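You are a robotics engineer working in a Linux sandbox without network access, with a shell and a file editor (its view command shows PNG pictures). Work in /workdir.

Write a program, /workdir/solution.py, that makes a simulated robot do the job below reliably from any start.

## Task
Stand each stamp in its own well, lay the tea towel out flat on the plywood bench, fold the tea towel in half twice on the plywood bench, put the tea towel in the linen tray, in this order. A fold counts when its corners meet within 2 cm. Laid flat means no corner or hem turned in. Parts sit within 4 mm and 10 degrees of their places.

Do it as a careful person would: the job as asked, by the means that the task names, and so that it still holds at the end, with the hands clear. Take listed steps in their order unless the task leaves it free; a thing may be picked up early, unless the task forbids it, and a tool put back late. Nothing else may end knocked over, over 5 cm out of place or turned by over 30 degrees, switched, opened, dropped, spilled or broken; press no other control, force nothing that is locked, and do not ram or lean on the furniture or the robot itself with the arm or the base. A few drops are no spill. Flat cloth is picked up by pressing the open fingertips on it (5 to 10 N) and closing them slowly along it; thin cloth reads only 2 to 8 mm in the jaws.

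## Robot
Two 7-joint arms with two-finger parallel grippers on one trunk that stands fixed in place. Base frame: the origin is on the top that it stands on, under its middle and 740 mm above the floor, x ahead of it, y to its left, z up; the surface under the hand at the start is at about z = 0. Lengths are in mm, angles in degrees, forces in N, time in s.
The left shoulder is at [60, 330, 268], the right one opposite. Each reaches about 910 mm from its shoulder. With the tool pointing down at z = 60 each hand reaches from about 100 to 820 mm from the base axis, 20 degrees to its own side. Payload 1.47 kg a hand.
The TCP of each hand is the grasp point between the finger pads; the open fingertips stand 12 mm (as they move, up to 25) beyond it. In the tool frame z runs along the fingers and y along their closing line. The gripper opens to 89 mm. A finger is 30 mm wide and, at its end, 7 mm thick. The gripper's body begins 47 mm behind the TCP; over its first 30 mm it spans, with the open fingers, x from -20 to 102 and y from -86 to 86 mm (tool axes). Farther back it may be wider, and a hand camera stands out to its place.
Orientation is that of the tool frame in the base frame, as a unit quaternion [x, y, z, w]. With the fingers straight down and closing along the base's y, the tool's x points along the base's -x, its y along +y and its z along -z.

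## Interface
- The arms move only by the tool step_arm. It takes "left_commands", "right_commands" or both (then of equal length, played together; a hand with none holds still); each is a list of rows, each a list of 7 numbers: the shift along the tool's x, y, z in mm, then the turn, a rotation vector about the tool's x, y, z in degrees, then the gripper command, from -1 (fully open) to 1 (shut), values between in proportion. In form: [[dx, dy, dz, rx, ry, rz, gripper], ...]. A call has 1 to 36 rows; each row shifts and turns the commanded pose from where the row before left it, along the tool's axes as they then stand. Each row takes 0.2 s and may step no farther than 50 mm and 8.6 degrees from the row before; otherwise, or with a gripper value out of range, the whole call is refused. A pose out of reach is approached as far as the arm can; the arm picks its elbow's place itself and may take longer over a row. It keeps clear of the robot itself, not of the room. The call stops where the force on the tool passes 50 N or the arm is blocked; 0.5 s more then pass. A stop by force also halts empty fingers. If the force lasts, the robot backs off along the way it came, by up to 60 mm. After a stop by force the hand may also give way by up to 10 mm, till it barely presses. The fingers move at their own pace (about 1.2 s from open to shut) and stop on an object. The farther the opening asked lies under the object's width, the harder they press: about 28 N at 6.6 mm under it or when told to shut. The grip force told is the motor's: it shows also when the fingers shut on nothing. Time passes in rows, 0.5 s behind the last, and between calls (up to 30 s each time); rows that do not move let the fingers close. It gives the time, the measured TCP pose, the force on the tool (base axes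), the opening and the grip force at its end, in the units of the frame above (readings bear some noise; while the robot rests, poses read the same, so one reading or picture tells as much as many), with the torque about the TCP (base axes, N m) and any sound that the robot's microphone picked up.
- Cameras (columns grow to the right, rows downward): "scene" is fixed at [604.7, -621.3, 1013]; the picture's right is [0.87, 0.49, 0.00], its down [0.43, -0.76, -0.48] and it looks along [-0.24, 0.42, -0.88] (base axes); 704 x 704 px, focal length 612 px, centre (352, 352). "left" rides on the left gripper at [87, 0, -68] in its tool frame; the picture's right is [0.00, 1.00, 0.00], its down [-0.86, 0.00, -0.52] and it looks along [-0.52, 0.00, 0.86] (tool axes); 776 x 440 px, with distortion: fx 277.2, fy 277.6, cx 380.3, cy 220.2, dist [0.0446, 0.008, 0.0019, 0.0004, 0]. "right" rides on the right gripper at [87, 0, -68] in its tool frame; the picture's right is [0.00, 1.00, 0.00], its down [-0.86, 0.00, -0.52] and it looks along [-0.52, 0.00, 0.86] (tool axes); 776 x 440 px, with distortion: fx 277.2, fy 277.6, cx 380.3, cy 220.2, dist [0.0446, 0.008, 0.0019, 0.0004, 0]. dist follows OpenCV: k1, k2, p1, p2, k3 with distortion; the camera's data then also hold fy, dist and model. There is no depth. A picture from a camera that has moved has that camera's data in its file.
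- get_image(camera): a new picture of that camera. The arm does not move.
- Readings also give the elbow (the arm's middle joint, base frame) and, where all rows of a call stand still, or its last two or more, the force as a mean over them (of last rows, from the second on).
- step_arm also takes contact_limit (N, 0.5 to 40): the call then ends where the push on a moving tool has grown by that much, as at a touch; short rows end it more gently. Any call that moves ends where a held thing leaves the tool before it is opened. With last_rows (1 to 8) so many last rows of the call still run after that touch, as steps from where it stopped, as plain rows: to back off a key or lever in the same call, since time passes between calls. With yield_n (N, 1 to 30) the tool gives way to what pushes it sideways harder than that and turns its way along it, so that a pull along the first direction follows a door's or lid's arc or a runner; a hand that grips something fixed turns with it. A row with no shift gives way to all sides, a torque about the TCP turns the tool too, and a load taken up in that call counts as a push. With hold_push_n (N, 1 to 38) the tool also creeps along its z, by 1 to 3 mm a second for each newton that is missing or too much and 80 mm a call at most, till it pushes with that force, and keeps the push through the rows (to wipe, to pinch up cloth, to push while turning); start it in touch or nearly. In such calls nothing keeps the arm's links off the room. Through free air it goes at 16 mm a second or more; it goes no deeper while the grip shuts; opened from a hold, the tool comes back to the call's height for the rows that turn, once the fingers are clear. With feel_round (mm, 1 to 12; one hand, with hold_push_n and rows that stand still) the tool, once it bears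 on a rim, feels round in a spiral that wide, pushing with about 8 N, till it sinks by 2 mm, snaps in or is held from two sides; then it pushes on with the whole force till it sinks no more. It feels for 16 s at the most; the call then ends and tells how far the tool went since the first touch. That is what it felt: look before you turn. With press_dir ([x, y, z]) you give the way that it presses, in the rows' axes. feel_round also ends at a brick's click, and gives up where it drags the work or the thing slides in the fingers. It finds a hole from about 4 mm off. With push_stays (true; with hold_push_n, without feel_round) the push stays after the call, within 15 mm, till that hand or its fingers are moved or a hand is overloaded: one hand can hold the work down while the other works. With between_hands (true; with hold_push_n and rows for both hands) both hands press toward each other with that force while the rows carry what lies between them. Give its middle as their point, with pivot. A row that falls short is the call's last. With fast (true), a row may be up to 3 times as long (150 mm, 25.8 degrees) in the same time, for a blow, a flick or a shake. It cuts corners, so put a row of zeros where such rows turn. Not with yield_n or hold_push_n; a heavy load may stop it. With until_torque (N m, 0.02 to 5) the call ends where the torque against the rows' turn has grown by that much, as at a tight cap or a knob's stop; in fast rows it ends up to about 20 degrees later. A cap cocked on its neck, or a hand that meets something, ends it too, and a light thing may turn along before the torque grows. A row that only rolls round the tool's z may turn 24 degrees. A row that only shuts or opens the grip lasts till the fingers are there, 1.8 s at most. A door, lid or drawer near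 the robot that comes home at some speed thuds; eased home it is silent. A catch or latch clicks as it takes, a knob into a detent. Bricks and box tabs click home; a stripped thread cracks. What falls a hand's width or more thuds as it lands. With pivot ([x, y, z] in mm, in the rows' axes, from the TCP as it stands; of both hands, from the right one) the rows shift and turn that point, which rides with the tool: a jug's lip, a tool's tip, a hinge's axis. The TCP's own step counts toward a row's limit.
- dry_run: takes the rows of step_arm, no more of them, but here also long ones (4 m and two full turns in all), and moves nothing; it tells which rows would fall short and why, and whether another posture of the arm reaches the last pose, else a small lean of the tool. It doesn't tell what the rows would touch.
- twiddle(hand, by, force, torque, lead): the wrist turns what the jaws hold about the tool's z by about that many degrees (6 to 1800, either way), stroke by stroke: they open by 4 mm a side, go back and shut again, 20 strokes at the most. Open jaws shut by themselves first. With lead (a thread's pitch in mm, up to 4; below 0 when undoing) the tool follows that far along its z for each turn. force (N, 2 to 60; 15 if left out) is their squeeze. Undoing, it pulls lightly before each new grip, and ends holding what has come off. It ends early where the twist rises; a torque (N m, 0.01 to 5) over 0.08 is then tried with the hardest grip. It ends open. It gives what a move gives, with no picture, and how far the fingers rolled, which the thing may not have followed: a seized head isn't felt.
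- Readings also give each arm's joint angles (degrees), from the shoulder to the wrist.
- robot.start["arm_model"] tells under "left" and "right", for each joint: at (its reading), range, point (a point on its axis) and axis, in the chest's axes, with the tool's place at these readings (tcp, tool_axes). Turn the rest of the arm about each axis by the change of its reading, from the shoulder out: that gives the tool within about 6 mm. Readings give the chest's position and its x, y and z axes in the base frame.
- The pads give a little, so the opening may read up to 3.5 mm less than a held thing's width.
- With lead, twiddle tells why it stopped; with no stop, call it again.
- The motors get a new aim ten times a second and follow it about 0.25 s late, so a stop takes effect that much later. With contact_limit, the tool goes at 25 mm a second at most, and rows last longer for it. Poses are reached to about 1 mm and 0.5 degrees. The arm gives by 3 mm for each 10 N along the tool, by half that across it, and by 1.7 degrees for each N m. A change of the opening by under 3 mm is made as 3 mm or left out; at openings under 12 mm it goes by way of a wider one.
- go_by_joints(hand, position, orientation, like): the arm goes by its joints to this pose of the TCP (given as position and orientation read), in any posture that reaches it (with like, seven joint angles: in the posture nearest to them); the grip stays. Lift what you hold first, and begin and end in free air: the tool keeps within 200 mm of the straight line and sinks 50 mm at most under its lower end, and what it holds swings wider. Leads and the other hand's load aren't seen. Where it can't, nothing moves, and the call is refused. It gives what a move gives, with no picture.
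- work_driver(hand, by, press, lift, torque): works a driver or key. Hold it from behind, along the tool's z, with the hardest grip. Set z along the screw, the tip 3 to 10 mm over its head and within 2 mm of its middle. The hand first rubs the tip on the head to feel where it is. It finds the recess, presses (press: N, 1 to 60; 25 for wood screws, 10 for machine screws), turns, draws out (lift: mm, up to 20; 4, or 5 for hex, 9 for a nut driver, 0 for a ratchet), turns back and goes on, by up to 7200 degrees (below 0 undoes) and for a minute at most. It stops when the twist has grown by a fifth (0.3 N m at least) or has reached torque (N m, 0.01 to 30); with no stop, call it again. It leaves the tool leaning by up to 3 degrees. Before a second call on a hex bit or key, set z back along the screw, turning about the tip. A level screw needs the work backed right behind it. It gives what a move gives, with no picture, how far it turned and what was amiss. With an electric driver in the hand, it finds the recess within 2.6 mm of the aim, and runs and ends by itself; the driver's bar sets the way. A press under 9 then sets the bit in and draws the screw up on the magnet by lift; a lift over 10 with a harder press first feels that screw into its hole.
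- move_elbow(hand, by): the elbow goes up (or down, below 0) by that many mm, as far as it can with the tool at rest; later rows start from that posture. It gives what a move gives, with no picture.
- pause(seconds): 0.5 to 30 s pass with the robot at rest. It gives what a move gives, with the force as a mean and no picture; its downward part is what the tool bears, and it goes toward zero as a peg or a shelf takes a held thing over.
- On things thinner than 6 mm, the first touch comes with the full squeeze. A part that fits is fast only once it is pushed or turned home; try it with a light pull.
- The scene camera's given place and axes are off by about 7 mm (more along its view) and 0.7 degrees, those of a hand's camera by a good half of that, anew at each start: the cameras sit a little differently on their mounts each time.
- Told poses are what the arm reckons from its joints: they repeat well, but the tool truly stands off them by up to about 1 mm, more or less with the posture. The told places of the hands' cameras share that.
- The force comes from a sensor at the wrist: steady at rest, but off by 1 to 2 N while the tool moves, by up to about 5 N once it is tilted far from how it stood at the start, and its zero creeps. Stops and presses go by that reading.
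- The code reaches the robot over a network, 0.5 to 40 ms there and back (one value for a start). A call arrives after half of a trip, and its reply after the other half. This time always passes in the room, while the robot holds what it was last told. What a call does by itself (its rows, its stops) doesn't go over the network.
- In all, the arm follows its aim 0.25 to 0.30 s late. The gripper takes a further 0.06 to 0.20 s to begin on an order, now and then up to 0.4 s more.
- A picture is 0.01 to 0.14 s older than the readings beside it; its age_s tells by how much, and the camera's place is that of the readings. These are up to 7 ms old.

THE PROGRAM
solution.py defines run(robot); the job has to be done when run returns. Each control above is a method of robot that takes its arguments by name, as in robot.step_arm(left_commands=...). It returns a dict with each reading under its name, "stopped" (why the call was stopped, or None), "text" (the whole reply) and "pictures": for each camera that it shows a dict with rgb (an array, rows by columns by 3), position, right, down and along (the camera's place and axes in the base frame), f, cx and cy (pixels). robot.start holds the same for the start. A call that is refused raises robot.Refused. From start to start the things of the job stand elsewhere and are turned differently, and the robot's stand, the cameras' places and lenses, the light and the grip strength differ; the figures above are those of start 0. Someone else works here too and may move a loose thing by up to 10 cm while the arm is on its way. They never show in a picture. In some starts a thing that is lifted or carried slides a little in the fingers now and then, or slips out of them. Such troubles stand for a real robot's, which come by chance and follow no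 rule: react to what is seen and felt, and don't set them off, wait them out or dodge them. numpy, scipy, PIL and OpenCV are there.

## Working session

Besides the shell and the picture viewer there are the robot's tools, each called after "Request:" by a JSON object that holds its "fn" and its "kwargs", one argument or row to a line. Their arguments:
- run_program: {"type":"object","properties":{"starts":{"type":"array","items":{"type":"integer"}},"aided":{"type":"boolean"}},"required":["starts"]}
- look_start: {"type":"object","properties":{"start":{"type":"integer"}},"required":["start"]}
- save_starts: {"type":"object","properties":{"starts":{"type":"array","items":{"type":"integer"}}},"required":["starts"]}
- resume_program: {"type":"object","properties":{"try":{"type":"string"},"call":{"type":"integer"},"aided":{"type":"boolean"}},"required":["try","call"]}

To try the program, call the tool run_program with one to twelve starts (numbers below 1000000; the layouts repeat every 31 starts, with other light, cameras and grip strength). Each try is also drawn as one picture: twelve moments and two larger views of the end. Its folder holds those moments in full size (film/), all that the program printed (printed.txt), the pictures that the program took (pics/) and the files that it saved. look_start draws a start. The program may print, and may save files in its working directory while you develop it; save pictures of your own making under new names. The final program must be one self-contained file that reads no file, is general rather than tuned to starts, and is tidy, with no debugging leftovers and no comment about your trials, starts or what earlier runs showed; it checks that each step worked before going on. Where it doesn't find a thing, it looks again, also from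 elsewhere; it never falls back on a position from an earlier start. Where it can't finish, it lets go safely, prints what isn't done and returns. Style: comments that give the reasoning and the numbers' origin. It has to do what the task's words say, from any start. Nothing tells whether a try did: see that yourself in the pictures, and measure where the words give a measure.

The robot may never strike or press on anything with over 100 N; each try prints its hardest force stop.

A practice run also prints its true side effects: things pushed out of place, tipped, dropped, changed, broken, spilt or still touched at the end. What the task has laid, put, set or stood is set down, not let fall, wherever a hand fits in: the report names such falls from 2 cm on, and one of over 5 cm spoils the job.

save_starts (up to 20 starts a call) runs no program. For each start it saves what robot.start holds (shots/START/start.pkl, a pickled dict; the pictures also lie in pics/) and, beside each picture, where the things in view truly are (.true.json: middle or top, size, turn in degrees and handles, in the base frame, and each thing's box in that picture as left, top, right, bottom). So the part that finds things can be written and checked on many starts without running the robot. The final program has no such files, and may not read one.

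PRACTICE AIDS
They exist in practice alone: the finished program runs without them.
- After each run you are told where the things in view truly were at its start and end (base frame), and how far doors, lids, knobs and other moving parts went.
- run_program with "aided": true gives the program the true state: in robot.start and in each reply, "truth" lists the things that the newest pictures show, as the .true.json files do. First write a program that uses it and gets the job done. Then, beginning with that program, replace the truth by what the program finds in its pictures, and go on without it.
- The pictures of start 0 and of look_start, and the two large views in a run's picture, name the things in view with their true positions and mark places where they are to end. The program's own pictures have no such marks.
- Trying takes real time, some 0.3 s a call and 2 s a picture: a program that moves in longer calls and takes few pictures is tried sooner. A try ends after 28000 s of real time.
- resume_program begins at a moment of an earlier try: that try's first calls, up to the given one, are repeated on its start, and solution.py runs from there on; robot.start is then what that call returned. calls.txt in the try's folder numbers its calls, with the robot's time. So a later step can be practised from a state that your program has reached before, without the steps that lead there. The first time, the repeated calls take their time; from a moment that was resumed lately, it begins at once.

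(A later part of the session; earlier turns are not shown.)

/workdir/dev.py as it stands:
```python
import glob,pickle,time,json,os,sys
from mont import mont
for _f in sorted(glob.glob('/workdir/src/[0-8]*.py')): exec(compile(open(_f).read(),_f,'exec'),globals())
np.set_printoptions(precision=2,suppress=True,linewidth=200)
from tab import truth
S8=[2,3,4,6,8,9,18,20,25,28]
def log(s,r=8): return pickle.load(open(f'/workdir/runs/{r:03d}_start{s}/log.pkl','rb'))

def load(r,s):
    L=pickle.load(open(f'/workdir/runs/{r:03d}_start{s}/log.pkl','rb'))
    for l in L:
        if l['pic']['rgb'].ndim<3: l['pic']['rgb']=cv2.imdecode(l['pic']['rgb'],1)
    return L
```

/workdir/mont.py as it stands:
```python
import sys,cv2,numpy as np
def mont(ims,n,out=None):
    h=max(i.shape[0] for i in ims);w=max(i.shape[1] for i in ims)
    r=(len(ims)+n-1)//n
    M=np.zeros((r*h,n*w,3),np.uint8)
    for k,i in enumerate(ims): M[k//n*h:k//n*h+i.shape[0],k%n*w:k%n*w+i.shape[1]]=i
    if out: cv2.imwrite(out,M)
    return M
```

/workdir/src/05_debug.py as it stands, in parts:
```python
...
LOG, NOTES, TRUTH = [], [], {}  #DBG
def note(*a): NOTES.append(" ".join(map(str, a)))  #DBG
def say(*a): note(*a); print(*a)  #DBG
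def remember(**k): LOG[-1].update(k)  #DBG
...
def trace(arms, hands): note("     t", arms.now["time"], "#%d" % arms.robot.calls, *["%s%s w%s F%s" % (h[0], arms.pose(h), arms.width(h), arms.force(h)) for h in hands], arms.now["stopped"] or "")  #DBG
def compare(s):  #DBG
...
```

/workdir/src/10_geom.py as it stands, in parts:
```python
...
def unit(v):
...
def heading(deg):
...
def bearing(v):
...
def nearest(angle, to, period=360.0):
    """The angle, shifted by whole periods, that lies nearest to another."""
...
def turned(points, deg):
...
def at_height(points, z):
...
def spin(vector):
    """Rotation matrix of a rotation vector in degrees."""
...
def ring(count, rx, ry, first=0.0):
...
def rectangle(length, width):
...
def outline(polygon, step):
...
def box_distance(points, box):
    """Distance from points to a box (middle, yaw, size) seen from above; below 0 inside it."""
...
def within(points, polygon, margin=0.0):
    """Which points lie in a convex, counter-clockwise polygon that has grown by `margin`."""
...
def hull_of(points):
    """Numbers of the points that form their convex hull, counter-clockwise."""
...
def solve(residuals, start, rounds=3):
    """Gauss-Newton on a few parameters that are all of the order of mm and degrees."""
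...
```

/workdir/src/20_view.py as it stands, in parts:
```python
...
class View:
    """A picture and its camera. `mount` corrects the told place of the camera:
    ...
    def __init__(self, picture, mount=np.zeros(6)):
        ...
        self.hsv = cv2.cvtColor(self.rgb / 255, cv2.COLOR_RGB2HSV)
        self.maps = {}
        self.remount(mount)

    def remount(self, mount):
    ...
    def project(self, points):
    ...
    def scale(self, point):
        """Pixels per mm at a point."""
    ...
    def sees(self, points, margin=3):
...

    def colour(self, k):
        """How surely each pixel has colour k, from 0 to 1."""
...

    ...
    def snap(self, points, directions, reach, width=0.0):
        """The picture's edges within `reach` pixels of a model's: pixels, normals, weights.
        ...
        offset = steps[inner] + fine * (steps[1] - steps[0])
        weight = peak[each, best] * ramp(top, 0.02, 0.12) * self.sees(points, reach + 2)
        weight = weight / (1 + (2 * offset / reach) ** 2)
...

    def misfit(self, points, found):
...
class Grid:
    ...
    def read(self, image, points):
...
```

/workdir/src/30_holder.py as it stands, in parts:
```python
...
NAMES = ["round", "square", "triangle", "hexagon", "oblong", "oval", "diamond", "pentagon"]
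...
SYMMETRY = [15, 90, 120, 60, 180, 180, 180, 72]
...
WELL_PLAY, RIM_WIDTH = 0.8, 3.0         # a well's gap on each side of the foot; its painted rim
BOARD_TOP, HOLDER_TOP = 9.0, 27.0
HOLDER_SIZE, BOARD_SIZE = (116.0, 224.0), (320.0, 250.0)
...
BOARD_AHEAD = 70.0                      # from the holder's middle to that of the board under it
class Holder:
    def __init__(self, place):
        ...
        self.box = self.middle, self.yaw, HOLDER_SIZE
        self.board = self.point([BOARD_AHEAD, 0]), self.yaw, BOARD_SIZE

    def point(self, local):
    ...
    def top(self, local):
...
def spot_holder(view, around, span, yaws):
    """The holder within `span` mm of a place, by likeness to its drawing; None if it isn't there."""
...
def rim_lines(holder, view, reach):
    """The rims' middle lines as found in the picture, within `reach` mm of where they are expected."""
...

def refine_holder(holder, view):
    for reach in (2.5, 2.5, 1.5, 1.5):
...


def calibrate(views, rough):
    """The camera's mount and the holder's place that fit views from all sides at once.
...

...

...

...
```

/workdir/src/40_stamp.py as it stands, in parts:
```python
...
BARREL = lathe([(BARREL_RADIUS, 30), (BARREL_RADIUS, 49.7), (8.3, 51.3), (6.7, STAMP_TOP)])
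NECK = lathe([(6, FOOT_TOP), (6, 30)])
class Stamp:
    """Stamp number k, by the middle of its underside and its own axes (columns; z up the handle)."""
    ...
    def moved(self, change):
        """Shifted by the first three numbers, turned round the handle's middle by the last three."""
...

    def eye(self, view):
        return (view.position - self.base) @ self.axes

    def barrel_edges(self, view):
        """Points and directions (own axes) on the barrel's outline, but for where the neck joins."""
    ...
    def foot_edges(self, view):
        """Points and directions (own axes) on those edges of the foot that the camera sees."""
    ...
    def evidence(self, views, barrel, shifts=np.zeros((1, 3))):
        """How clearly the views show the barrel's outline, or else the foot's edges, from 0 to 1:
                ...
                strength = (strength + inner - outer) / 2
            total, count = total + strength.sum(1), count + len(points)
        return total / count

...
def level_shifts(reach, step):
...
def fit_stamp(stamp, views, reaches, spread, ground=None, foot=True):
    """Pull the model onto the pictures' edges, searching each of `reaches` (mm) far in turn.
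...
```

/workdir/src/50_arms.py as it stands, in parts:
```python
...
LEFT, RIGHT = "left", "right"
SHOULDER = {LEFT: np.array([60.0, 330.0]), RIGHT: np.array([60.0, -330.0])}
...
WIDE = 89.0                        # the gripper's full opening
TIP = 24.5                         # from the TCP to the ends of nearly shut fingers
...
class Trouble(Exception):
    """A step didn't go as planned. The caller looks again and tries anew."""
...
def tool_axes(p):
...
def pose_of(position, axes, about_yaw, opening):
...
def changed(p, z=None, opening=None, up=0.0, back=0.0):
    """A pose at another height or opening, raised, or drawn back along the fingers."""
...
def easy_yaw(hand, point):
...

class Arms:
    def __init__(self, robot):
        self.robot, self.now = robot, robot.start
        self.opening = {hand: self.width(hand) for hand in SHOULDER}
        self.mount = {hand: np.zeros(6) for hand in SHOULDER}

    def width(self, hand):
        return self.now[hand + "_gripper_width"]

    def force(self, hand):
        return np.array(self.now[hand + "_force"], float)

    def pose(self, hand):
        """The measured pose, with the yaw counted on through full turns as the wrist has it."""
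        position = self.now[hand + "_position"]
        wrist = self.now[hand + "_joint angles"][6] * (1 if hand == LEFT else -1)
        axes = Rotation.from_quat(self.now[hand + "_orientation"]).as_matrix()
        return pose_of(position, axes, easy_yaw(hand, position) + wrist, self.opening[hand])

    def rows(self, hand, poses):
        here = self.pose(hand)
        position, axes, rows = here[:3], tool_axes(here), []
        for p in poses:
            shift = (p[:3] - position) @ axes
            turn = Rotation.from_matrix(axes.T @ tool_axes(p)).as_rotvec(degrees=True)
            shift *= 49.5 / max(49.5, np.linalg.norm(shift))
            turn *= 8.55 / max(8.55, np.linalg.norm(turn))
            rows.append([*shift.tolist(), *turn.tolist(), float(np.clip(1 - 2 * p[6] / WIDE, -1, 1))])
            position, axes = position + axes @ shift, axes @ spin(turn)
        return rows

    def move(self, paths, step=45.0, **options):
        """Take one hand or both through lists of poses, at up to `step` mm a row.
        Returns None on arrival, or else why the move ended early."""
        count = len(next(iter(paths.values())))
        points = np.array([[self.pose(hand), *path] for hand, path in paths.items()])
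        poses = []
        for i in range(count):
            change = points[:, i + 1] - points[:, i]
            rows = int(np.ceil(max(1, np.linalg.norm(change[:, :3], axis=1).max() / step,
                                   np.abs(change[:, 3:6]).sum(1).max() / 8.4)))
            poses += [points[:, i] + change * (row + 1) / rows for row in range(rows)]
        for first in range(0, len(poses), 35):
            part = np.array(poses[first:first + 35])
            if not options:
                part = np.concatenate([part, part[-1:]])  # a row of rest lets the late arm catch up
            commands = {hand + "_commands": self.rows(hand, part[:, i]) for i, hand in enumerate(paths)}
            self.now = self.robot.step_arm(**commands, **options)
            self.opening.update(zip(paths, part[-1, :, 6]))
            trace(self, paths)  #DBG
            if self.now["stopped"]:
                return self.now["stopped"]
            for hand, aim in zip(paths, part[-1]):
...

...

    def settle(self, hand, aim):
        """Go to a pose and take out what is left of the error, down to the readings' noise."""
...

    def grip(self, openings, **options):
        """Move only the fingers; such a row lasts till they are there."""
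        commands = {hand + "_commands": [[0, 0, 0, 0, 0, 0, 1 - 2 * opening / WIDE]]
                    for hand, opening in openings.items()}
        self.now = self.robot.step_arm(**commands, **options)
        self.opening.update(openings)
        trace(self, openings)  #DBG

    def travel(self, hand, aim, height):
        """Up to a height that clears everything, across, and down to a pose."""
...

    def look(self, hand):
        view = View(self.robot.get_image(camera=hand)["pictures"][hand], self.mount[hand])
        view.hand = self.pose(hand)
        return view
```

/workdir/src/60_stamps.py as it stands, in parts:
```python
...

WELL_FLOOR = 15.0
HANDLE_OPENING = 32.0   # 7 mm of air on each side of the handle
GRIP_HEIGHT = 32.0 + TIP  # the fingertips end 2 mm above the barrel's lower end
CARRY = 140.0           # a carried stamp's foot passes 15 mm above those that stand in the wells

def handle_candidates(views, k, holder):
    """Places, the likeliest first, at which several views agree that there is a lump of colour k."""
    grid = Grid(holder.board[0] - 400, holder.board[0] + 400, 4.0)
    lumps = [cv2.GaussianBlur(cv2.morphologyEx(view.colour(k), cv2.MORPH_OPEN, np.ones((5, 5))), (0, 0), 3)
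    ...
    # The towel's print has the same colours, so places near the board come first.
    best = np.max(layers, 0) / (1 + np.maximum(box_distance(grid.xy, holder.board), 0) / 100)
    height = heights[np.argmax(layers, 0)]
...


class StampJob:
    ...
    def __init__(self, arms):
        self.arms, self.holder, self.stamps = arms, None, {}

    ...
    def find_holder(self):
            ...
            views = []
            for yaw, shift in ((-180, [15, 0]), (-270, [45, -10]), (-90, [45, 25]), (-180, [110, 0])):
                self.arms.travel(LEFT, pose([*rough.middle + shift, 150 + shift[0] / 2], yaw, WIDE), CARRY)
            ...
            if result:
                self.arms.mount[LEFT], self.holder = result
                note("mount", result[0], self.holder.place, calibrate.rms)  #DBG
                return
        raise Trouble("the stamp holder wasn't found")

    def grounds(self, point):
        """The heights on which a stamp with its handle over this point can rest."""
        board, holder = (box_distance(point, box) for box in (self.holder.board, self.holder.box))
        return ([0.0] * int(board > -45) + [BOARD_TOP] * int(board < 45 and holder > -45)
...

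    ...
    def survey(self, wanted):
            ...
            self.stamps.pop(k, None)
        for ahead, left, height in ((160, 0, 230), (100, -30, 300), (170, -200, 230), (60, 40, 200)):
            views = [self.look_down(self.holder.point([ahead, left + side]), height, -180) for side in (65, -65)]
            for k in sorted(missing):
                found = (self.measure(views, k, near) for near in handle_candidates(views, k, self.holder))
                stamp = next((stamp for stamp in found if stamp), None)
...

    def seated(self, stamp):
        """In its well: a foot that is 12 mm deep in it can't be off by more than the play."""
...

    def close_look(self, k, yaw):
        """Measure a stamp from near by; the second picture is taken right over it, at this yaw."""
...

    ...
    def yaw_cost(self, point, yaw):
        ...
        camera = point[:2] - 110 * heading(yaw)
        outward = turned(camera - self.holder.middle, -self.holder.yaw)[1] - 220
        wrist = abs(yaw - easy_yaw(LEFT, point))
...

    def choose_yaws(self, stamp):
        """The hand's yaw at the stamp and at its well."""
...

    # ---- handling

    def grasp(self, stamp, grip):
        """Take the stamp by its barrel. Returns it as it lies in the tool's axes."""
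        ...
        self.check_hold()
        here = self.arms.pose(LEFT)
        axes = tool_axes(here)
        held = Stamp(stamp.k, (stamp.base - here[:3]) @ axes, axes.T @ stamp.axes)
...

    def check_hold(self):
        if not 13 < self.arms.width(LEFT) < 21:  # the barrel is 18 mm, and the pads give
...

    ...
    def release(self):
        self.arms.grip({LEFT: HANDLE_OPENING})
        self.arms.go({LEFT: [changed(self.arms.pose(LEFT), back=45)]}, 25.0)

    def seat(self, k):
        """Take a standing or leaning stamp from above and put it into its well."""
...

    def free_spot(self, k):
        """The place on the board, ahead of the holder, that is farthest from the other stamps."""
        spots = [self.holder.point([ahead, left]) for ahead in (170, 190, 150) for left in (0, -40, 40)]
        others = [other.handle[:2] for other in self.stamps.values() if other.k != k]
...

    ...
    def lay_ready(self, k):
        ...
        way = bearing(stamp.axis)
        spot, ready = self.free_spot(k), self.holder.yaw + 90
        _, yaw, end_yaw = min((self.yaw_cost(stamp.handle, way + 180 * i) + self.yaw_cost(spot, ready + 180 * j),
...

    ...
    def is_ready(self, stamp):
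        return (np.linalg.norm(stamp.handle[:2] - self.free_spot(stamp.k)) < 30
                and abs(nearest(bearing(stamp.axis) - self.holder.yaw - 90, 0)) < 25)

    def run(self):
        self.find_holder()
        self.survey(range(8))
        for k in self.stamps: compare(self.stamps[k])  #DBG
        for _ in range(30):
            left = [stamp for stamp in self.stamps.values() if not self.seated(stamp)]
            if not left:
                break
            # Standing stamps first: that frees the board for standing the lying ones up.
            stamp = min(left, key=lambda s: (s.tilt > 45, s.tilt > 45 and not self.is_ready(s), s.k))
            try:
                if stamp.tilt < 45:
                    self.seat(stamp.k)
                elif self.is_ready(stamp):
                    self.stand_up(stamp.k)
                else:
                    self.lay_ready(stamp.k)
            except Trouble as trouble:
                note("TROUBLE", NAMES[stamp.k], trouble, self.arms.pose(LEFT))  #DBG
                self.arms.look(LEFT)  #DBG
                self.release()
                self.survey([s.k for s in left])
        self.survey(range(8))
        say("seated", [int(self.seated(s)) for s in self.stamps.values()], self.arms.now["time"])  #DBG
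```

```bash
cd /workdir && python - <<'EOF'
import re
def sub(f,a,b,cnt=1):
    s=open(f).read(); assert a in s,(f,a); open(f,'w').write(s.replace(a,b) if cnt==0 else s.replace(a,b,cnt))
def between(f,a,b,new):
    s=open(f).read(); i=s.index(a); j=s.index(b,i) if b else len(s); open(f,'w').write(s[:i]+new+s[j:])
V='src/20_view.py'
sub(V,"        self.maps = {}\n","        self.maps = {}\n        self.covers = []  # outlines (pixels) of things that are known to stand in the way\n")
sub(V,"    def colour(self, k):",'''    def cover(self, points):
        pixels = self.project(points)
        self.covers.append(pixels[hull_of(pixels)])

    def shows(self, points, margin=3):
        """Which points are in the picture with nothing known in front of them."""
        shown, pixels = self.sees(points, margin), self.project(points)
        for polygon in self.covers:
            shown = shown & ~within(pixels, polygon, margin)
        return shown

    def colour(self, k):''')
sub(V,"self.sees(points, reach + 2)","self.shows(points)")
S='src/40_stamp.py'
sub(S,"            total, count = total + strength.sum(1), count + len(points)","            shown = view.shows(self.point(points))\n            total, count = total + strength[:, shown].sum(1), count + shown.sum()")
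sub(S,"    def eye(self, view):",'''    def cover(self, view):
        for part in (self.foot, NECK, BARREL):
            view.cover(self.point(part))

    def eye(self, view):''')
H='src/30_holder.py'
sub(H,"BOARD_TOP, HOLDER_TOP = 9.0, 27.0","BOARD_TOP, WELL_FLOOR, HOLDER_TOP = 9.0, 17.0, 27.0")
sub(H,"        self.board = self.point([BOARD_AHEAD, 0]), self.yaw, BOARD_SIZE\n","")
between(H,"def refine_holder","def calibrate",'''def refine_holder(holder, view, reaches=(2.5, 2.5, 1.5, 1.5)):
    """The holder pulled onto the picture's rims and onto its own outline. Its score is the share
    of the rims in sight that were found."""
    border, along = outline(rectangle(*HOLDER_SIZE), 6.0)
    start = holder.place
    for reach in reaches:
        local, rims = rim_lines(holder, view, reach)
        edges = view.snap(holder.top(border), at_height(turned(along, holder.yaw), 0.0),
                          max(1.5, reach * view.scale(holder.top([0, 0]))))
        holder = Holder(solve(lambda x: np.concatenate([
            view.misfit(Holder(x).top(local), rims), view.misfit(Holder(x).top(border), edges),
            (x - start) / [5, 5, 2]]), holder.place, 1))
    holder.score = (rims[2] ** 2).sum() / (view.shows(holder.top(local)).sum() + 10)
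    return holder


''')
A='src/50_arms.py'
between(A,"class Arms","    def rows",'''class Arms:
    """Both arms, moved by poses. step_arm counts from the pose last commanded, and its readings
    scatter by 0.3 mm, so that pose is kept here and only drawn a little toward each reading."""

    def __init__(self, robot):
        self.robot, self.now = robot, robot.start
        self.mount = {hand: np.zeros(6) for hand in SHOULDER}
        self.poses = {hand: self.reading(hand, self.width(hand)) for hand in SHOULDER}

    def width(self, hand):
        return self.now[hand + "_gripper_width"]

    def force(self, hand):
        return np.array(self.now[hand + "_force"], float)

    def pose(self, hand):
        return self.poses[hand].copy()

    def reading(self, hand, opening):
        """The measured pose, with the yaw counted on through full turns as the wrist has it."""
        position = self.now[hand + "_position"]
        wrist = self.now[hand + "_joint angles"][6] * (1 if hand == LEFT else -1)
        axes = Rotation.from_quat(self.now[hand + "_orientation"]).as_matrix()
        return pose_of(position, axes, easy_yaw(hand, position) + wrist, opening)

    def step(self, paths, **options):
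        """One call of step_arm. Returns None on arrival, or else why it ended early."""
        self.now = self.robot.step_arm(
            **{hand + "_commands": self.rows(hand, path) for hand, path in paths.items()}, **options)
        ended, pressing = self.now["stopped"], "hold_push_n" in options
        for hand, path in paths.items():
            off = self.reading(hand, path[-1][6]) - path[-1]
            off[3] = off[3] if abs(off[3]) < 270 else nearest(off[3], 0)
            if not (ended or pressing) and (np.linalg.norm(off[:3]) > 8 or np.abs(off[3:6]).max() > 5):
                ended = "the %s arm fell short" % hand
            self.poses[hand] = path[-1] + off * (1.0 if ended or pressing else 0.25)
        trace(self, paths)  #DBG
        return ended

''')
between(A,"        for first in range(0, len(poses), 35)","    def go(",'''        for first in range(0, len(poses), 35):
            part = np.array(poses[first:first + 35])
            if not options:
                part = np.concatenate([part, part[-1:]])  # a row of rest lets the late arm catch up
            ended = self.step({hand: part[:, i] for i, hand in enumerate(paths)}, **options)
            if ended:
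                return ended
        return None

''')
between(A,"    def settle","    def travel",'''    def grip(self, openings, **options):
        """Move only the fingers; such a row lasts till they are there."""
        self.step({hand: [changed(self.pose(hand), opening=opening)] for hand, opening in openings.items()},
                  **options)

''')
sub(A,"            rows.append([*shift.tolist(), *turn.tolist(), float(np.clip(1 - 2 * p[6] / WIDE, -1, 1))])","            rows.append(np.round([*shift, *turn, np.clip(1 - 2 * p[6] / WIDE, -1, 1)], 4).tolist())")
between(A,"    def look(",None,'''    def look(self, hand):
        """A picture of the hand's camera, in which the places of its own fingers are known."""
        view = View(self.robot.get_image(camera=hand)["pictures"][hand], self.mount[hand])
        here, half = self.pose(hand), self.width(hand) / 2
        tip = 12 + (TIP - 11.5) * np.sqrt(max(1 - (2 * half / WIDE) ** 2, 0))  # they swing on an arc
        for side in (-1, 1):
            finger = [[x, side * y, z] for x in (-15, 15) for y, z in
                      ((half, tip), (half + 9, tip), (half, -30), (half + 30, -30))]
            view.cover(here[:3] + finger @ tool_axes(here).T)
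        return view
''')
J='src/60_stamps.py'
sub(J,"WELL_FLOOR = 15.0\n","")
sub(J,"def handle_candidates(views, k, holder)","def handle_candidates(views, k, board)")
sub(J,"holder.board[0] - 400, holder.board[0] + 400","board[0] - 400, board[0] + 400")
sub(J,"box_distance(grid.xy, holder.board)","box_distance(grid.xy, board)")
sub(J,"self.arms, self.holder, self.stamps = arms, None, {}","self.arms, self.holder, self.board, self.stamps = arms, None, None, {}")
sub(J,"((-180, [15, 0]), (-270, [45, -10]), (-90, [45, 25]), (-180, [110, 0]))","((-180, [35, 0]), (-270, [45, -10]), (-90, [45, 25]), (-180, [110, 0]))")
sub(J,"                self.arms.mount[LEFT], self.holder = result\n","                self.arms.mount[LEFT], self.holder = result\n                self.board = self.holder.point([BOARD_AHEAD, 0]), self.holder.yaw, BOARD_SIZE\n")
sub(J,"(self.holder.board, self.holder.box)","(self.board, self.holder.box)")
sub(J,"handle_candidates(views, k, self.holder)","handle_candidates(views, k, self.board)")
sub(J,"    def grounds(",'''    def on_board(self, ahead, left):
        return self.board[0] + turned([ahead, left], self.board[1])

    def grounds(''')
sub(J,"((160, 0, 230), (100, -30, 300), (170, -200, 230), (60, 40, 200))","((90, 0, 230), (30, -30, 300), (100, -200, 230), (0, 40, 200))")
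sub(J,"self.holder.point([ahead, left + side]), height","self.on_board(ahead, left + side), height")
sub(J,"[self.holder.point([ahead, left]) for ahead in (170, 190, 150) for left in (0, -40, 40)]","[self.on_board(ahead, left) for ahead in (100, 120, 80) for left in (0, -40, 40)]")
sub(J,"turned(camera - self.holder.middle, -self.holder.yaw)[1] - 220","turned(camera - self.board[0], -self.board[1])[1] - 220")
sub(J,"ready = self.free_spot(k), self.holder.yaw + 90","ready = self.free_spot(k), self.board[1] + 90")
sub(J,"bearing(stamp.axis) - self.holder.yaw - 90","bearing(stamp.axis) - self.board[1] - 90")
between(J,"    def seated","    def close_look",'''    def in_well(self, k, turn=0.0):
        return Stamp(k, [*self.holder.well(k), WELL_FLOOR], spin([0, 0, self.holder.yaw + turn]))

    def look_at_holder(self, span):
        """Two pictures of the holder, side by side, and its place anew: it may have been pushed."""
        views = [self.look_down(self.holder.point([75, side]), 190, -180, 14, self.arms.pose(LEFT)[6])
                 for side in (-45, 45)]
        yaws = self.holder.yaw + np.arange(-span / 3, span / 3 + 1, 4)
        found = spot_holder(views[0], self.holder.middle, span, yaws)
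        note("holder", found.place, found.score)  #DBG
        if found.score < 0.3:
            raise Trouble("the stamp holder isn't where it was")
        self.holder = refine_holder(refine_holder(found, views[0]), views[1])
        return views

    def check_wells(self):
        """The stamps whose handles show upright over their wells, and at the height of a seated one."""
        views, seated = self.look_at_holder(120), set()
        heights = np.array([0.0, 2.0, 6.0, 8.0, 10.0])
        for k in range(8):
            fits = [self.in_well(k).moved(np.array([0, 0, up, 0, 0, 0])).evidence(views, True, level_shifts(2, 1)).max()
                    for up in heights]
            note("  well", NAMES[k], np.round(np.array(fits) * 100))  #DBG
            if max(fits) > 0.3 and heights[np.argmax(fits)] < 4:
                seated.add(k)
        return seated

''')
between(J,"    def choose_yaws","    # ---- handling",'''    def lean_at(self, well):
        """The elbow has no room left with the wrist nearer than 260 mm to the shoulder, and would swing
        out toward the wall. Each degree of lean takes the wrist 4.3 mm farther away."""
        return float(np.clip((260 - np.linalg.norm(well - SHOULDER[LEFT])) / 4.3, 0, 16))

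    def choose_yaws(self, stamp):
        """The hand's yaw at the stamp and at its well."""
        k, well, options = stamp.k, self.holder.well(stamp.k), []
        least = nearest(self.holder.yaw - bearing(stamp.axes[:, 0]), 0, SYMMETRY[k])
        for yaw in range(-360, 1, 10):
            room = self.finger_room(k, stamp.handle, yaw)
            for turn in least + SYMMETRY[k] * np.arange(-2, 3):
                askew = abs(yaw + turn - easy_yaw(LEFT, well)) * self.lean_at(well) / 100
                options.append((self.yaw_cost(stamp.handle, yaw) + self.yaw_cost(well, yaw + turn)
                                + askew + abs(turn) / 60 + max(12 - room, 0), yaw, yaw + turn))
        return min(options)[1:]

''')
between(J,"    def grasp","    def check_hold",'''    def in_tool(self, stamp):
        here = self.arms.pose(LEFT)
        axes = tool_axes(here)
        return Stamp(stamp.k, (stamp.base - here[:3]) @ axes, axes.T @ stamp.axes)

    def in_base(self, held):
        here = self.arms.pose(LEFT)
        axes = tool_axes(here)
        return Stamp(held.k, here[:3] + axes @ held.base, axes @ held.axes)

    def grasp(self, stamp, grip):
        """Take the stamp by its barrel. Returns it as it lies in the tool's axes."""
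        self.arms.go({LEFT: [changed(grip, back=45), changed(grip, back=30)]})
        if self.arms.move({LEFT: [grip]}, 5.0, contact_limit=5):
            raise Trouble("the fingers met something on the way to the %s stamp" % NAMES[stamp.k])
        self.arms.grip({LEFT: 0.0})
        self.check_hold()
        held = self.in_tool(stamp)
        return held.moved(np.array([0, -held.handle[1], 0, 0, 0, 0]))  # the jaws centre the barrel

''')
between(J,"    def seat(self","    def free_spot",'''    def sight(self, held):
        """Over the well, one picture shows the held stamp and the rims, so errors of the camera cancel.
        Returns the stamp as it now lies in the tool, where it may have slid."""
        view, stamp = self.arms.look(LEFT), self.in_base(held)
        remember(held=(held.k, held.base, held.axes), holder=self.holder.place, mount=self.arms.mount[LEFT], hand=self.arms.pose(LEFT), seated=set(self.seated))  #DBG
        stamp = fit_held(stamp, view, tool_axes(self.arms.pose(LEFT)))
        for other in [stamp] + [self.in_well(k) for k in self.seated]:
            other.cover(view)
        holder = refine_holder(self.holder, view, (4, 3, 2, 1.5, 1.5))
        note("  sight", self.in_tool(stamp).base - held.base, round(stamp.fit, 2), holder.place - self.holder.place, round(holder.score, 2))  #DBG
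        if holder.score < 0.2:
            return None
        self.holder = holder
        return self.in_tool(stamp) if stamp.fit > 0.3 else held

    def rub_in(self, aim, radius):
        """Lead the foot round a small circle on the rim, pressing lightly, so that it drops in."""
        here = self.arms.pose(LEFT)
        circle = [here + [*radius * heading(deg), 0, 1.5 * np.sin(np.radians(3 * deg)), 0, 0, 0]
                  for deg in range(0, 390, 30)]
        down = np.round([0, 0, -1] @ tool_axes(here), 3).tolist()
        self.arms.step({LEFT: [here] * 2 + circle + [here]}, hold_push_n=4, press_dir=down)
        return self.arms.pose(LEFT)[2] - aim[2]

    def insert(self, held, yaw):
        """Bring the held stamp into its well, with the hand at about this yaw."""
        k, tries = held.k, 0

        def well_pose():
            turn = bearing((tool_axes(pose([0, 0, 0], yaw, 0, *self.lean)) @ held.axes)[:, 0]) - self.holder.yaw
            return self.carrying(held, self.in_well(k, nearest(0, turn, SYMMETRY[k])), yaw)

        above = HOLDER_TOP - WELL_FLOOR + 10  # room for a stamp that slid down in the fingers
        self.arms.travel(LEFT, changed(well_pose(), up=above), CARRY)
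        for _ in range(7):
            self.check_hold()
            before, seen = well_pose(), self.sight(held)
            if seen is None:
                self.look_at_holder(120)
                self.arms.travel(LEFT, changed(well_pose(), up=above), CARRY)
                continue
            held = seen
            aim = well_pose()
            aim[0] += BIAS  #DBG
            self.arms.go({LEFT: [changed(aim, up=HOLDER_TOP - WELL_FLOOR + 3)]}, 10.0)
            if np.abs(aim - before)[:6].max() > 2.5:
                continue  # a big correction is worth another look
            short = self.set_down(aim)
            note(NAMES[k], "above", round(short, 1), self.arms.force(LEFT), self.arms.now["left_elbow"])  #DBG
            for radius in (1.0, 1.8) if tries < 2 else (1.4, 2.6, 3.4):
                if short > 4.5:
                    short = self.rub_in(aim, radius)
                    note("   rubbed", radius, round(short, 1))  #DBG
                    if short < 8.5:
                        short = self.set_down(aim)
                        note("   then", round(short, 1))  #DBG
            if short <= 4.5:  # on the rim, the rubber would hang 8 mm short at the least
                return
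            tries += 1
            self.arms.go({LEFT: [changed(aim, up=HOLDER_TOP - WELL_FLOOR + 5)]}, 10.0)
        self.put_aside(held)
        raise Trouble("the %s stamp didn't go into its well" % NAMES[k])

    def put_aside(self, held):
        """Stand the held stamp on the free board, to take hold of it anew."""
        stamp = self.in_base(held)
        target = Stamp(held.k, [*self.free_spot(held.k), BOARD_TOP], spin([0, 0, bearing(stamp.axes[:, 0])]))
        aim = self.carrying(held, target, self.arms.pose(LEFT)[3])
        self.arms.travel(LEFT, changed(aim, up=15), CARRY)
        self.set_down(aim, 8.0)

    def seat(self, k):
        """Take a standing or leaning stamp from above and put it into its well."""
        yaw, _ = self.choose_yaws(self.stamps[k])
        stamp = self.close_look(k, yaw)
        if stamp.tilt > 45:
            return
        yaw, well_yaw = self.choose_yaws(stamp)
        up = spin([0, 0, -yaw]) @ stamp.axis
        self.lean = -self.lean_at(self.holder.well(k)), 0.0
        grip = pose([0, 0, 0], yaw, HANDLE_OPENING, np.degrees(np.arctan2(up[0], up[2])), -np.degrees(np.arcsin(up[1])))
        axes = tool_axes(grip) @ spin([0, self.lean[0], 0])
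        grip = pose_of(stamp.point([0, 0, GRIP_HEIGHT]) - TIP * axes[:, 2], axes, yaw, HANDLE_OPENING)
        self.insert(self.grasp(stamp, grip), well_yaw)
        self.release()
        self.seated.add(k)
        del self.stamps[k]

''')
sub(J,"GRIP_HEIGHT = 32.0 + TIP  # the fingertips end 2 mm above the barrel's lower end","GRIP_HEIGHT = 31.0      # the fingertips end just above the barrel's lower end\nBIAS = 0.0  #DBG")
sub(J,"self.stamps = arms, None, None, {}","self.stamps = arms, None, None, {}\n        self.seated = set()")
sub(J,"        self.arms.go({LEFT: [changed(self.arms.pose(LEFT), back=45)]}, 25.0)","        here = self.arms.pose(LEFT)\n        self.arms.go({LEFT: [changed(here, up=40) if here[4] < 25 else changed(here, back=45)]}, 25.0)")
between(J,"    def run(self)",None,'''    def run(self):
        """Seat all stamps, and check them. Returns the names of those that aren't in their wells."""
        self.find_holder()
        self.survey(range(8))
        for k in self.stamps: compare(self.stamps[k])  #DBG
        checks = 0
        for _ in range(45):
            if not self.stamps:
                self.seated = self.check_wells()
                checks += 1
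                if len(self.seated) == 8 or checks > 3:
                    break
                self.survey(set(range(8)) - self.seated)
                continue
            # Standing stamps first: that frees the board for standing the lying ones up.
            stamp = min(self.stamps.values(), key=lambda s: (s.tilt > 45, s.tilt > 45 and not self.is_ready(s), s.k))
            try:
                if stamp.tilt < 45:
                    self.seat(stamp.k)
                elif self.is_ready(stamp):
                    self.stand_up(stamp.k)
                else:
                    self.lay_ready(stamp.k)
            except Trouble as trouble:
                say("TROUBLE", NAMES[stamp.k], trouble, self.arms.pose(LEFT))  #DBG
                self.arms.look(LEFT)  #DBG
                self.release()
                self.survey(set(range(8)) - self.seated)
        say("seated", len(self.seated), self.arms.now["time"])  #DBG
        return [NAMES[k] for k in range(8) if k not in self.seated]
''')
open(S,'a').write('''

def fit_held(stamp, view, tool):
    """The pose of a stamp between the fingers, from the near edges of its foot and the top of its
    handle. The jaws fix it across; along them it can slide, and swing about their closing line."""
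    slides = np.array([down * -stamp.axis + ahead * np.cross(tool[:, 1], -stamp.axis)
                       for down in np.arange(-3, 15, 0.75) for ahead in np.arange(-6, 6.1, 0.75)])
    tries = []
    for swing in (0, -4, 4, -8, 8, -13, 13):
        swung = stamp.moved(np.r_[0, 0, 0, swing * tool[:, 1]])
        scores = (swung.evidence([view], False, slides) + 0.6 * swung.evidence([view], True, slides)
                  - 0.004 * np.linalg.norm(slides, axis=1) - 0.006 * abs(swing))
        tries.append((scores.max(), swung.moved(np.r_[slides[scores.argmax()], 0, 0, 0])))
    stamp = max(tries, key=lambda pair: pair[0])[1]
    stamp = fit_stamp(stamp, [view], (1.5, 1.2, 1.0, 1.0), np.array([0.5, 0.5, 0.5, 0.3, 0.3, 1.0]))
    stamp.fit = stamp.evidence([view], False)[0]
    return stamp
''')
EOF
cat > t2.py <<'EOF'
from dev import *
ims=[]
class R:
    def __init__(s,l): s.start=l['now'];s.l=l
    def get_image(s,camera): return {'pictures':{camera:s.l['pic']}}
for s in (2,8,18,6):
    L=load(9,s);seated=set()
    for i,l in enumerate(L):
        if 'held' in l:
            k,b,a=l['held'];t=l['truth'].get(NAMES[k]+' stamp');h=l['truth'].get('stamp holder')
            A=Arms(R(l));A.mount[LEFT]=l['mount'];J=StampJob(A);J.holder=Holder(l['holder']);J.seated=set(seated);LOG.append({})
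            held=Stamp(k,b,a);t0=time.time();new=J.sight(held);seated.add(k)
            st=J.in_base(new or held);st0=J.in_base(held)
            print(s,NAMES[k][:4],NOTES[-1][7:],'rot',Rotation.from_matrix(new.axes@a.T).as_rotvec(degrees=True),'| off',st.base[:2]-J.holder.well(k),round(nearest(bearing(st.axes[:,0])-J.holder.yaw,0,SYMMETRY[k]),1),round(time.time()-t0,1))
EOF
python t2.py
```

```text
2 roun  [-1.2   0.49  2.73] 0.51 [-0.09  0.21  0.01] 0.88 rot [-0.    0.54  0.03] | off [-0.96 -0.21] -0.0 0.3
2 squa  [13.67  0.16 -4.04] 0.53 [ 1.31 -2.86 -0.17] 0.82 rot [-0.05 12.93 -0.13] | off [12.09  1.56] 0.2 0.2
2 tria  [-2.4   0.79  2.31] 0.46 [-0.82  0.67  0.49] 0.84 rot [-0.1   0.37  0.08] | off [-1.14 -1.21] -0.4 0.2
2 hexa  [-3.29  0.66  3.32] 0.45 [-0.07 -2.8   0.05] 0.79 rot [-0.06  0.57  0.48] | off [-2.47  0.48] -0.7 0.3
2 oblo  [ 0.74 -0.11  1.14] 0.48 [ 1.84 -2.57  0.6 ] 0.63 rot [-0.13  0.24 -0.72] | off [-2.65  1.69] -0.1 0.3
2 oval  [-1.84  0.23  2.43] 0.54 [ 0.55 -2.47  0.3 ] 0.82 rot [-0.    0.45  0.79] | off [-2.14  1.36] -1.1 0.4
2 diam  [ 3.76 -0.1  -3.16] 0.42 [ 0.3  -1.97  0.16] 0.78 rot [-0.13 -0.03 -0.85] | off [3.51 1.72] 1.1 0.3
2 pent  [-0.87  0.7  12.19] 0.44 [ 0.3  -1.61  0.13] 0.6 rot [-0.18 -3.78 -1.02] | off [-0.71  1.14] 0.9 0.2
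8 roun  [-2.99 -0.78 12.94] 0.64 [ 0.42 -0.26  0.02] 0.89 rot [ 0.36 -7.76  0.49] | off [-3.69  1.63] -0.5 0.3
8 tria  [-1.66 -0.01  3.06] 0.46 [ 0.51 -0.35  0.01] 0.88 rot [-0.08  0.42  0.25] | off [-2.58  0.86] -0.2 0.3
8 oblo  [ 5.51 -0.09 -2.1 ] 0.54 [ 0.4  -0.12 -0.01] 0.88 rot [-0.    3.72  0.75] | off [ 5.38 -2.33] -0.6 0.2
8 oval  [-0.99 -0.52  1.61] 0.57 [ 0.33 -0.17  0.01] 0.88 rot [-0.04  0.31 -0.57] | off [-1.63  1.43] 0.7 0.2
8 diam  [ 2.78 -0.27  4.34] 0.64 [ 0.22 -0.27  0.01] 0.85 rot [-0.11 -3.89 -0.36] | off [1.87 0.17] 0.4 0.2
8 pent  [-1.97 -0.41  2.76] 0.56 [ 0.17 -0.25 -0.01] 0.82 rot [-0.03  0.55 -0.39] | off [-1.44  1.15] 0.3 0.3
8 squa  [-1.32 -0.77  1.95] 0.58 [ 0.43 -0.47  0.04] 0.84 rot [0.08 0.13 0.26] | off [-1.57  0.61] -0.3 0.2
8 hexa  [3.56 0.07 1.99] 0.4 [ 0.45 -0.14  0.04] 0.7 rot [-0.2   0.02  0.76] | off [3.15 0.65] -0.3 0.2
18 roun  [-1.69 -0.14  2.64] 0.52 [ 0.15 -0.29  0.05] 0.88 rot [-0.16  0.56 -0.09] | off [-0.71  0.74] 0.1 0.2
18 squa  [ 6.95 -0.36 -2.28] 0.48 [-0.28 -0.26  0.03] 0.87 rot [-0.12  4.   -0.06] | off [ 6.72 -1.65] -0.0 0.2
18 tria  [-2.81  0.16  3.44] 0.46 [ 0.14 -0.08  0.03] 0.85 rot [-0.2   0.55 -0.32] | off [-2.57 -0.29] 0.0 0.2
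18 hexa  [ 0.02 -0.49  0.91] 0.45 [ 0.18 -0.11 -0.04] 0.83 rot [0.07 0.07 0.27] | off [-0.39  0.1 ] -0.4 0.2
18 oblo  [-3.4  -0.6  13.25] 0.59 [ 0.   -0.07 -0.03] 0.65 rot [ 0.06 -3.73 -0.82] | off [-0.46  3.6 ] 0.6 0.2
18 oval  [-2.24 -0.3  14.24] 0.51 [1.45 0.53 0.88] 0.85 rot [-0.04 -3.75 -0.75] | off [-4.32  0.48] -0.2 0.2
18 diam  [-0.52 -0.49  1.41] 0.55 [1.5  0.72 0.89] 0.81 rot [0.19 0.04 1.22] | off [-2.04 -1.06] -1.9 0.2
18 pent  [-3.41 -0.01  4.33] 0.37 [1.35 0.52 0.89] 0.76 rot [-0.    0.48 -0.18] | off [-3.26  0.02] -0.6 0.2
6 roun  [ 6.69  0.44 -2.29] 0.39 [-0.47  0.19  0.02] 0.89 rot [0.   3.89 0.14] | off [ 5.39 -3.76] -0.5 0.2
6 tria  [-3.95 -0.03  4.03] 0.34 [ 1.41 -1.94 -0.43] 0.84 rot [0.01 0.37 0.05] | off [-4.42  2.21] 0.6 0.2
6 hexa  [-2.51  0.28  2.05] 0.37 [0.82 1.75 2.03] 0.85 rot [ 0.21  0.53 -0.41] | off [-1.09 -2.17] -1.7 0.2
```

```bash
cd /workdir && cat > t2.py <<'EOF'
from dev import *
ims=[]
class R:
    def __init__(s,l): s.start=l['now'];s.l=l
    def get_image(s,camera): return {'pictures':{camera:s.l['pic']}}
for s in (2,8,18,6):
    L=load(9,s)
    for i,l in enumerate(L):
        if 'held' in l:
            k,b,a=l['held'];out=[]
            for ll in (L[i-1],l):
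                A=Arms(R(ll));A.mount[LEFT]=l['mount'];J=StampJob(A);v=A.look(LEFT);st=J.in_base(Stamp(k,b,a))
                tool=tool_axes(A.pose(LEFT))
                bp,bd=st.barrel_edges(v);m=bp[:,2]>50;fp,fd=st.foot_edges(v)
                n,nd=outline(ring(24,6,6),1.);m2=n@unit(st.eye(v)[:2])>3
                groups=[(bp[m],bd[m]),(at_height(n[m2],14.),at_height(nd[m2],0.)),(fp[fp[:,2]==14],fd[fp[:,2]==14]),(fp[fp[:,2]==2],fd[fp[:,2]==2])]
                o=[]
                for p,d in groups:
                    f=v.snap(st.point(p),d@st.axes.T,4.)
                    x=solve(lambda x:v.misfit(st.point(p)+x[0]*tool[:,0]+x[1]*tool[:,1],f),[0,0],2);o.append(x)
                out.append(np.array(o))
                if s in (8,18) and len(ims)<20:
                    u=v.project(st.point([0,0,28]));im=cv2.resize(cv2.getRectSubPix(np.ascontiguousarray(ll['pic']['rgb'][...,::-1]),(100,140),tuple(map(float,u))),None,fx=3,fy=3,interpolation=cv2.INTER_CUBIC)
                    for p,d in groups:
                        for q in (v.project(st.point(p))[v.shows(st.point(p))]-u)*3+[149.5,209.5]: cv2.circle(im,(int(round(q[0])),int(round(q[1]))),0,(255,255,255),-1)
                    if ll is l: ims.append(im)
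            print(s,NAMES[k][:4],'x:',out[0][:,0],out[1][:,0],' y:',out[0][:,1],out[1][:,1])
mont(ims[:15],5,'v/a.jpg')
EOF
python t2.py
```

```text
2 roun x: [ 0.92 -0.89 -0.23  0.12] [ 1.51 -0.32  0.12  0.7 ]  y: [0.2  0.49 0.19 0.36] [0.58 0.82 0.38 0.76]
2 squa x: [ 0.5  -1.36 -0.77  0.1 ] [-0.18 -0.85 -0.75 -0.81]  y: [ 0.76  0.65  0.55 -0.2 ] [ 0.81 -0.53  0.96  0.69]
2 tria x: [ 0.69 -1.26 -1.08 -0.35] [ 0.32 -1.51 -1.51 -0.53]  y: [0.53 0.57 0.49 0.27] [0.97 0.57 1.03 0.59]
2 hexa x: [ 1.07 -0.85 -0.45  0.4 ] [ 0.23 -0.46  0.14 -0.62]  y: [0.56 0.1  0.45 0.93] [ 0.63  0.38  0.58 -0.14]
2 oblo x: [ 0.12 -1.19 -0.93 -0.4 ] [2.1  0.59 0.82 1.55]  y: [ 0.26  0.33 -0.29  0.79] [-0.07  0.04 -0.86  0.14]
2 oval x: [ 0.54 -1.24 -0.65 -0.39] [ 0.36 -1.11 -0.76 -0.28]  y: [0.31 0.28 0.53 0.37] [-0.2  -0.05  0.24  0.06]
2 diam x: [ 0.79 -0.58 -0.27 -0.06] [-0.13 -0.77 -0.69  0.45]  y: [0.08 0.82 0.45 0.91] [0.31 0.81 0.85 0.63]
2 pent x: [ 0.81 -0.95 -0.25 -0.23] [ 1.13 -0.18  0.15  0.7 ]  y: [0.52 0.5  0.29 0.57] [-0.48  0.44  0.3   0.49]
8 roun x: [ 0.76 -0.89 -0.26 -0.24] [ 0.8  -0.88 -0.3  -0.08]  y: [-0.78 -0.63 -0.05 -0.66] [-0.72 -0.6   0.41 -0.71]
8 tria x: [ 0.83 -0.94 -0.81 -0.23] [ 1.38 -0.46 -0.18  0.33]  y: [-0.56 -0.51 -0.15  0.38] [-0.53 -0.62 -0.32 -0.48]
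8 oblo x: [ 1.17 -0.65 -0.31 -0.13] [ 0.66 -0.8   0.09  0.04]  y: [0.2  0.36 0.41 0.43] [-0.71 -0.57  0.52 -0.51]
8 oval x: [ 0.29 -0.82 -0.04 -0.27] [ 0.63 -0.76 -0.1   0.04]  y: [0.6  0.81 0.96 0.8 ] [-0.71 -0.48 -0.22 -0.53]
8 diam x: [ 0.87 -0.19  0.21  0.06] [ 0.58 -0.27 -0.2   0.29]  y: [-0.05 -0.46 -0.83 -0.82] [ 0.28 -0.29 -0.54 -0.47]
8 pent x: [ 1.05 -0.36  0.12  0.21] [ 0.58 -1.05 -0.64 -0.26]  y: [-0.44 -0.56 -0.32 -0.62] [-0.67 -0.39 -0.41 -0.26]
8 squa x: [ 0.92 -0.81 -0.4  -0.06] [ 1.   -0.79 -0.23  0.05]  y: [-0.72 -0.66 -0.68 -0.09] [-0.74 -0.74 -0.28 -0.01]
8 hexa x: [ 1.12 -0.68 -0.12 -0.12] [0.   0.24 0.62 1.12]  y: [-0.61 -0.74 -0.06 -0.52] [-2.38  0.4   0.43 -0.51]
18 roun x: [ 0.28 -0.73 -0.15  0.06] [ 1.33 -0.6  -0.19  0.23]  y: [0.53 0.04 0.2  0.21] [-0.64 -0.19 -0.23 -0.02]
18 squa x: [ 1.4  -0.68  0.03  0.23] [ 1.08 -0.74 -0.07  0.06]  y: [-0.79 -0.64  0.36 -0.71] [-0.6  -0.57  0.27 -0.5 ]
18 tria x: [ 1.59 -0.51 -0.44 -0.07] [ 1.29 -0.47 -0.49  0.02]  y: [-0.46 -0.54 -0.59 -0.1 ] [-0.59 -0.65 -0.46  0.17]
18 hexa x: [ 0.59 -0.56 -0.52  0.19] [ 1.39 -0.11  0.11  0.68]  y: [-0.18 -0.62 -0.48 -0.8 ] [-0.31 -0.58 -0.29 -0.57]
18 oblo x: [ 1.46 -0.42 -0.16  0.03] [-0.28  0.07 -1.2  -1.28]  y: [-0.4  -0.31 -0.96 -0.34] [-0.81  1.39 -1.59 -0.82]
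18 oval x: [ 0.18 -1.18  0.04  0.62] [ 0.44 -0.47  0.29  0.52]  y: [-1.   -0.87 -0.6  -0.66] [ 0.04 -0.56 -0.22 -0.65]
18 diam x: [ 1.13 -0.38  0.16  0.14] [ 1.11 -0.25  0.17  0.57]  y: [-0.01 -0.79 -0.29 -0.78] [-0.14 -0.44 -0.15 -0.26]
18 pent x: [ 0.28 -0.27  0.11  0.26] [ 0.98 -0.75 -0.45 -0.09]  y: [-0.6  -0.24 -0.23 -0.27] [-0.55 -0.62 -0.77 -0.62]
6 roun x: [ 0.67 -1.05 -0.4   0.18] [ 0.61 -0.87 -0.03 -0.07]  y: [0.62 1.14 0.65 0.28] [0.49 1.48 0.33 1.28]
6 tria x: [ 0.89 -0.66 -0.33 -0.42] [ 0.35 -0.59 -1.24 -0.56]  y: [0.5  0.66 0.17 0.04] [ 1.08 -0.42  0.31  3.45]
6 hexa x: [ 0.33 -0.15 -0.65 -0.31] [-0.35 -0.73 -0.3  -0.96]  y: [ 1.72 -0.33  0.58  0.4 ] [ 1.02 -0.79  0.21  0.3 ]
```

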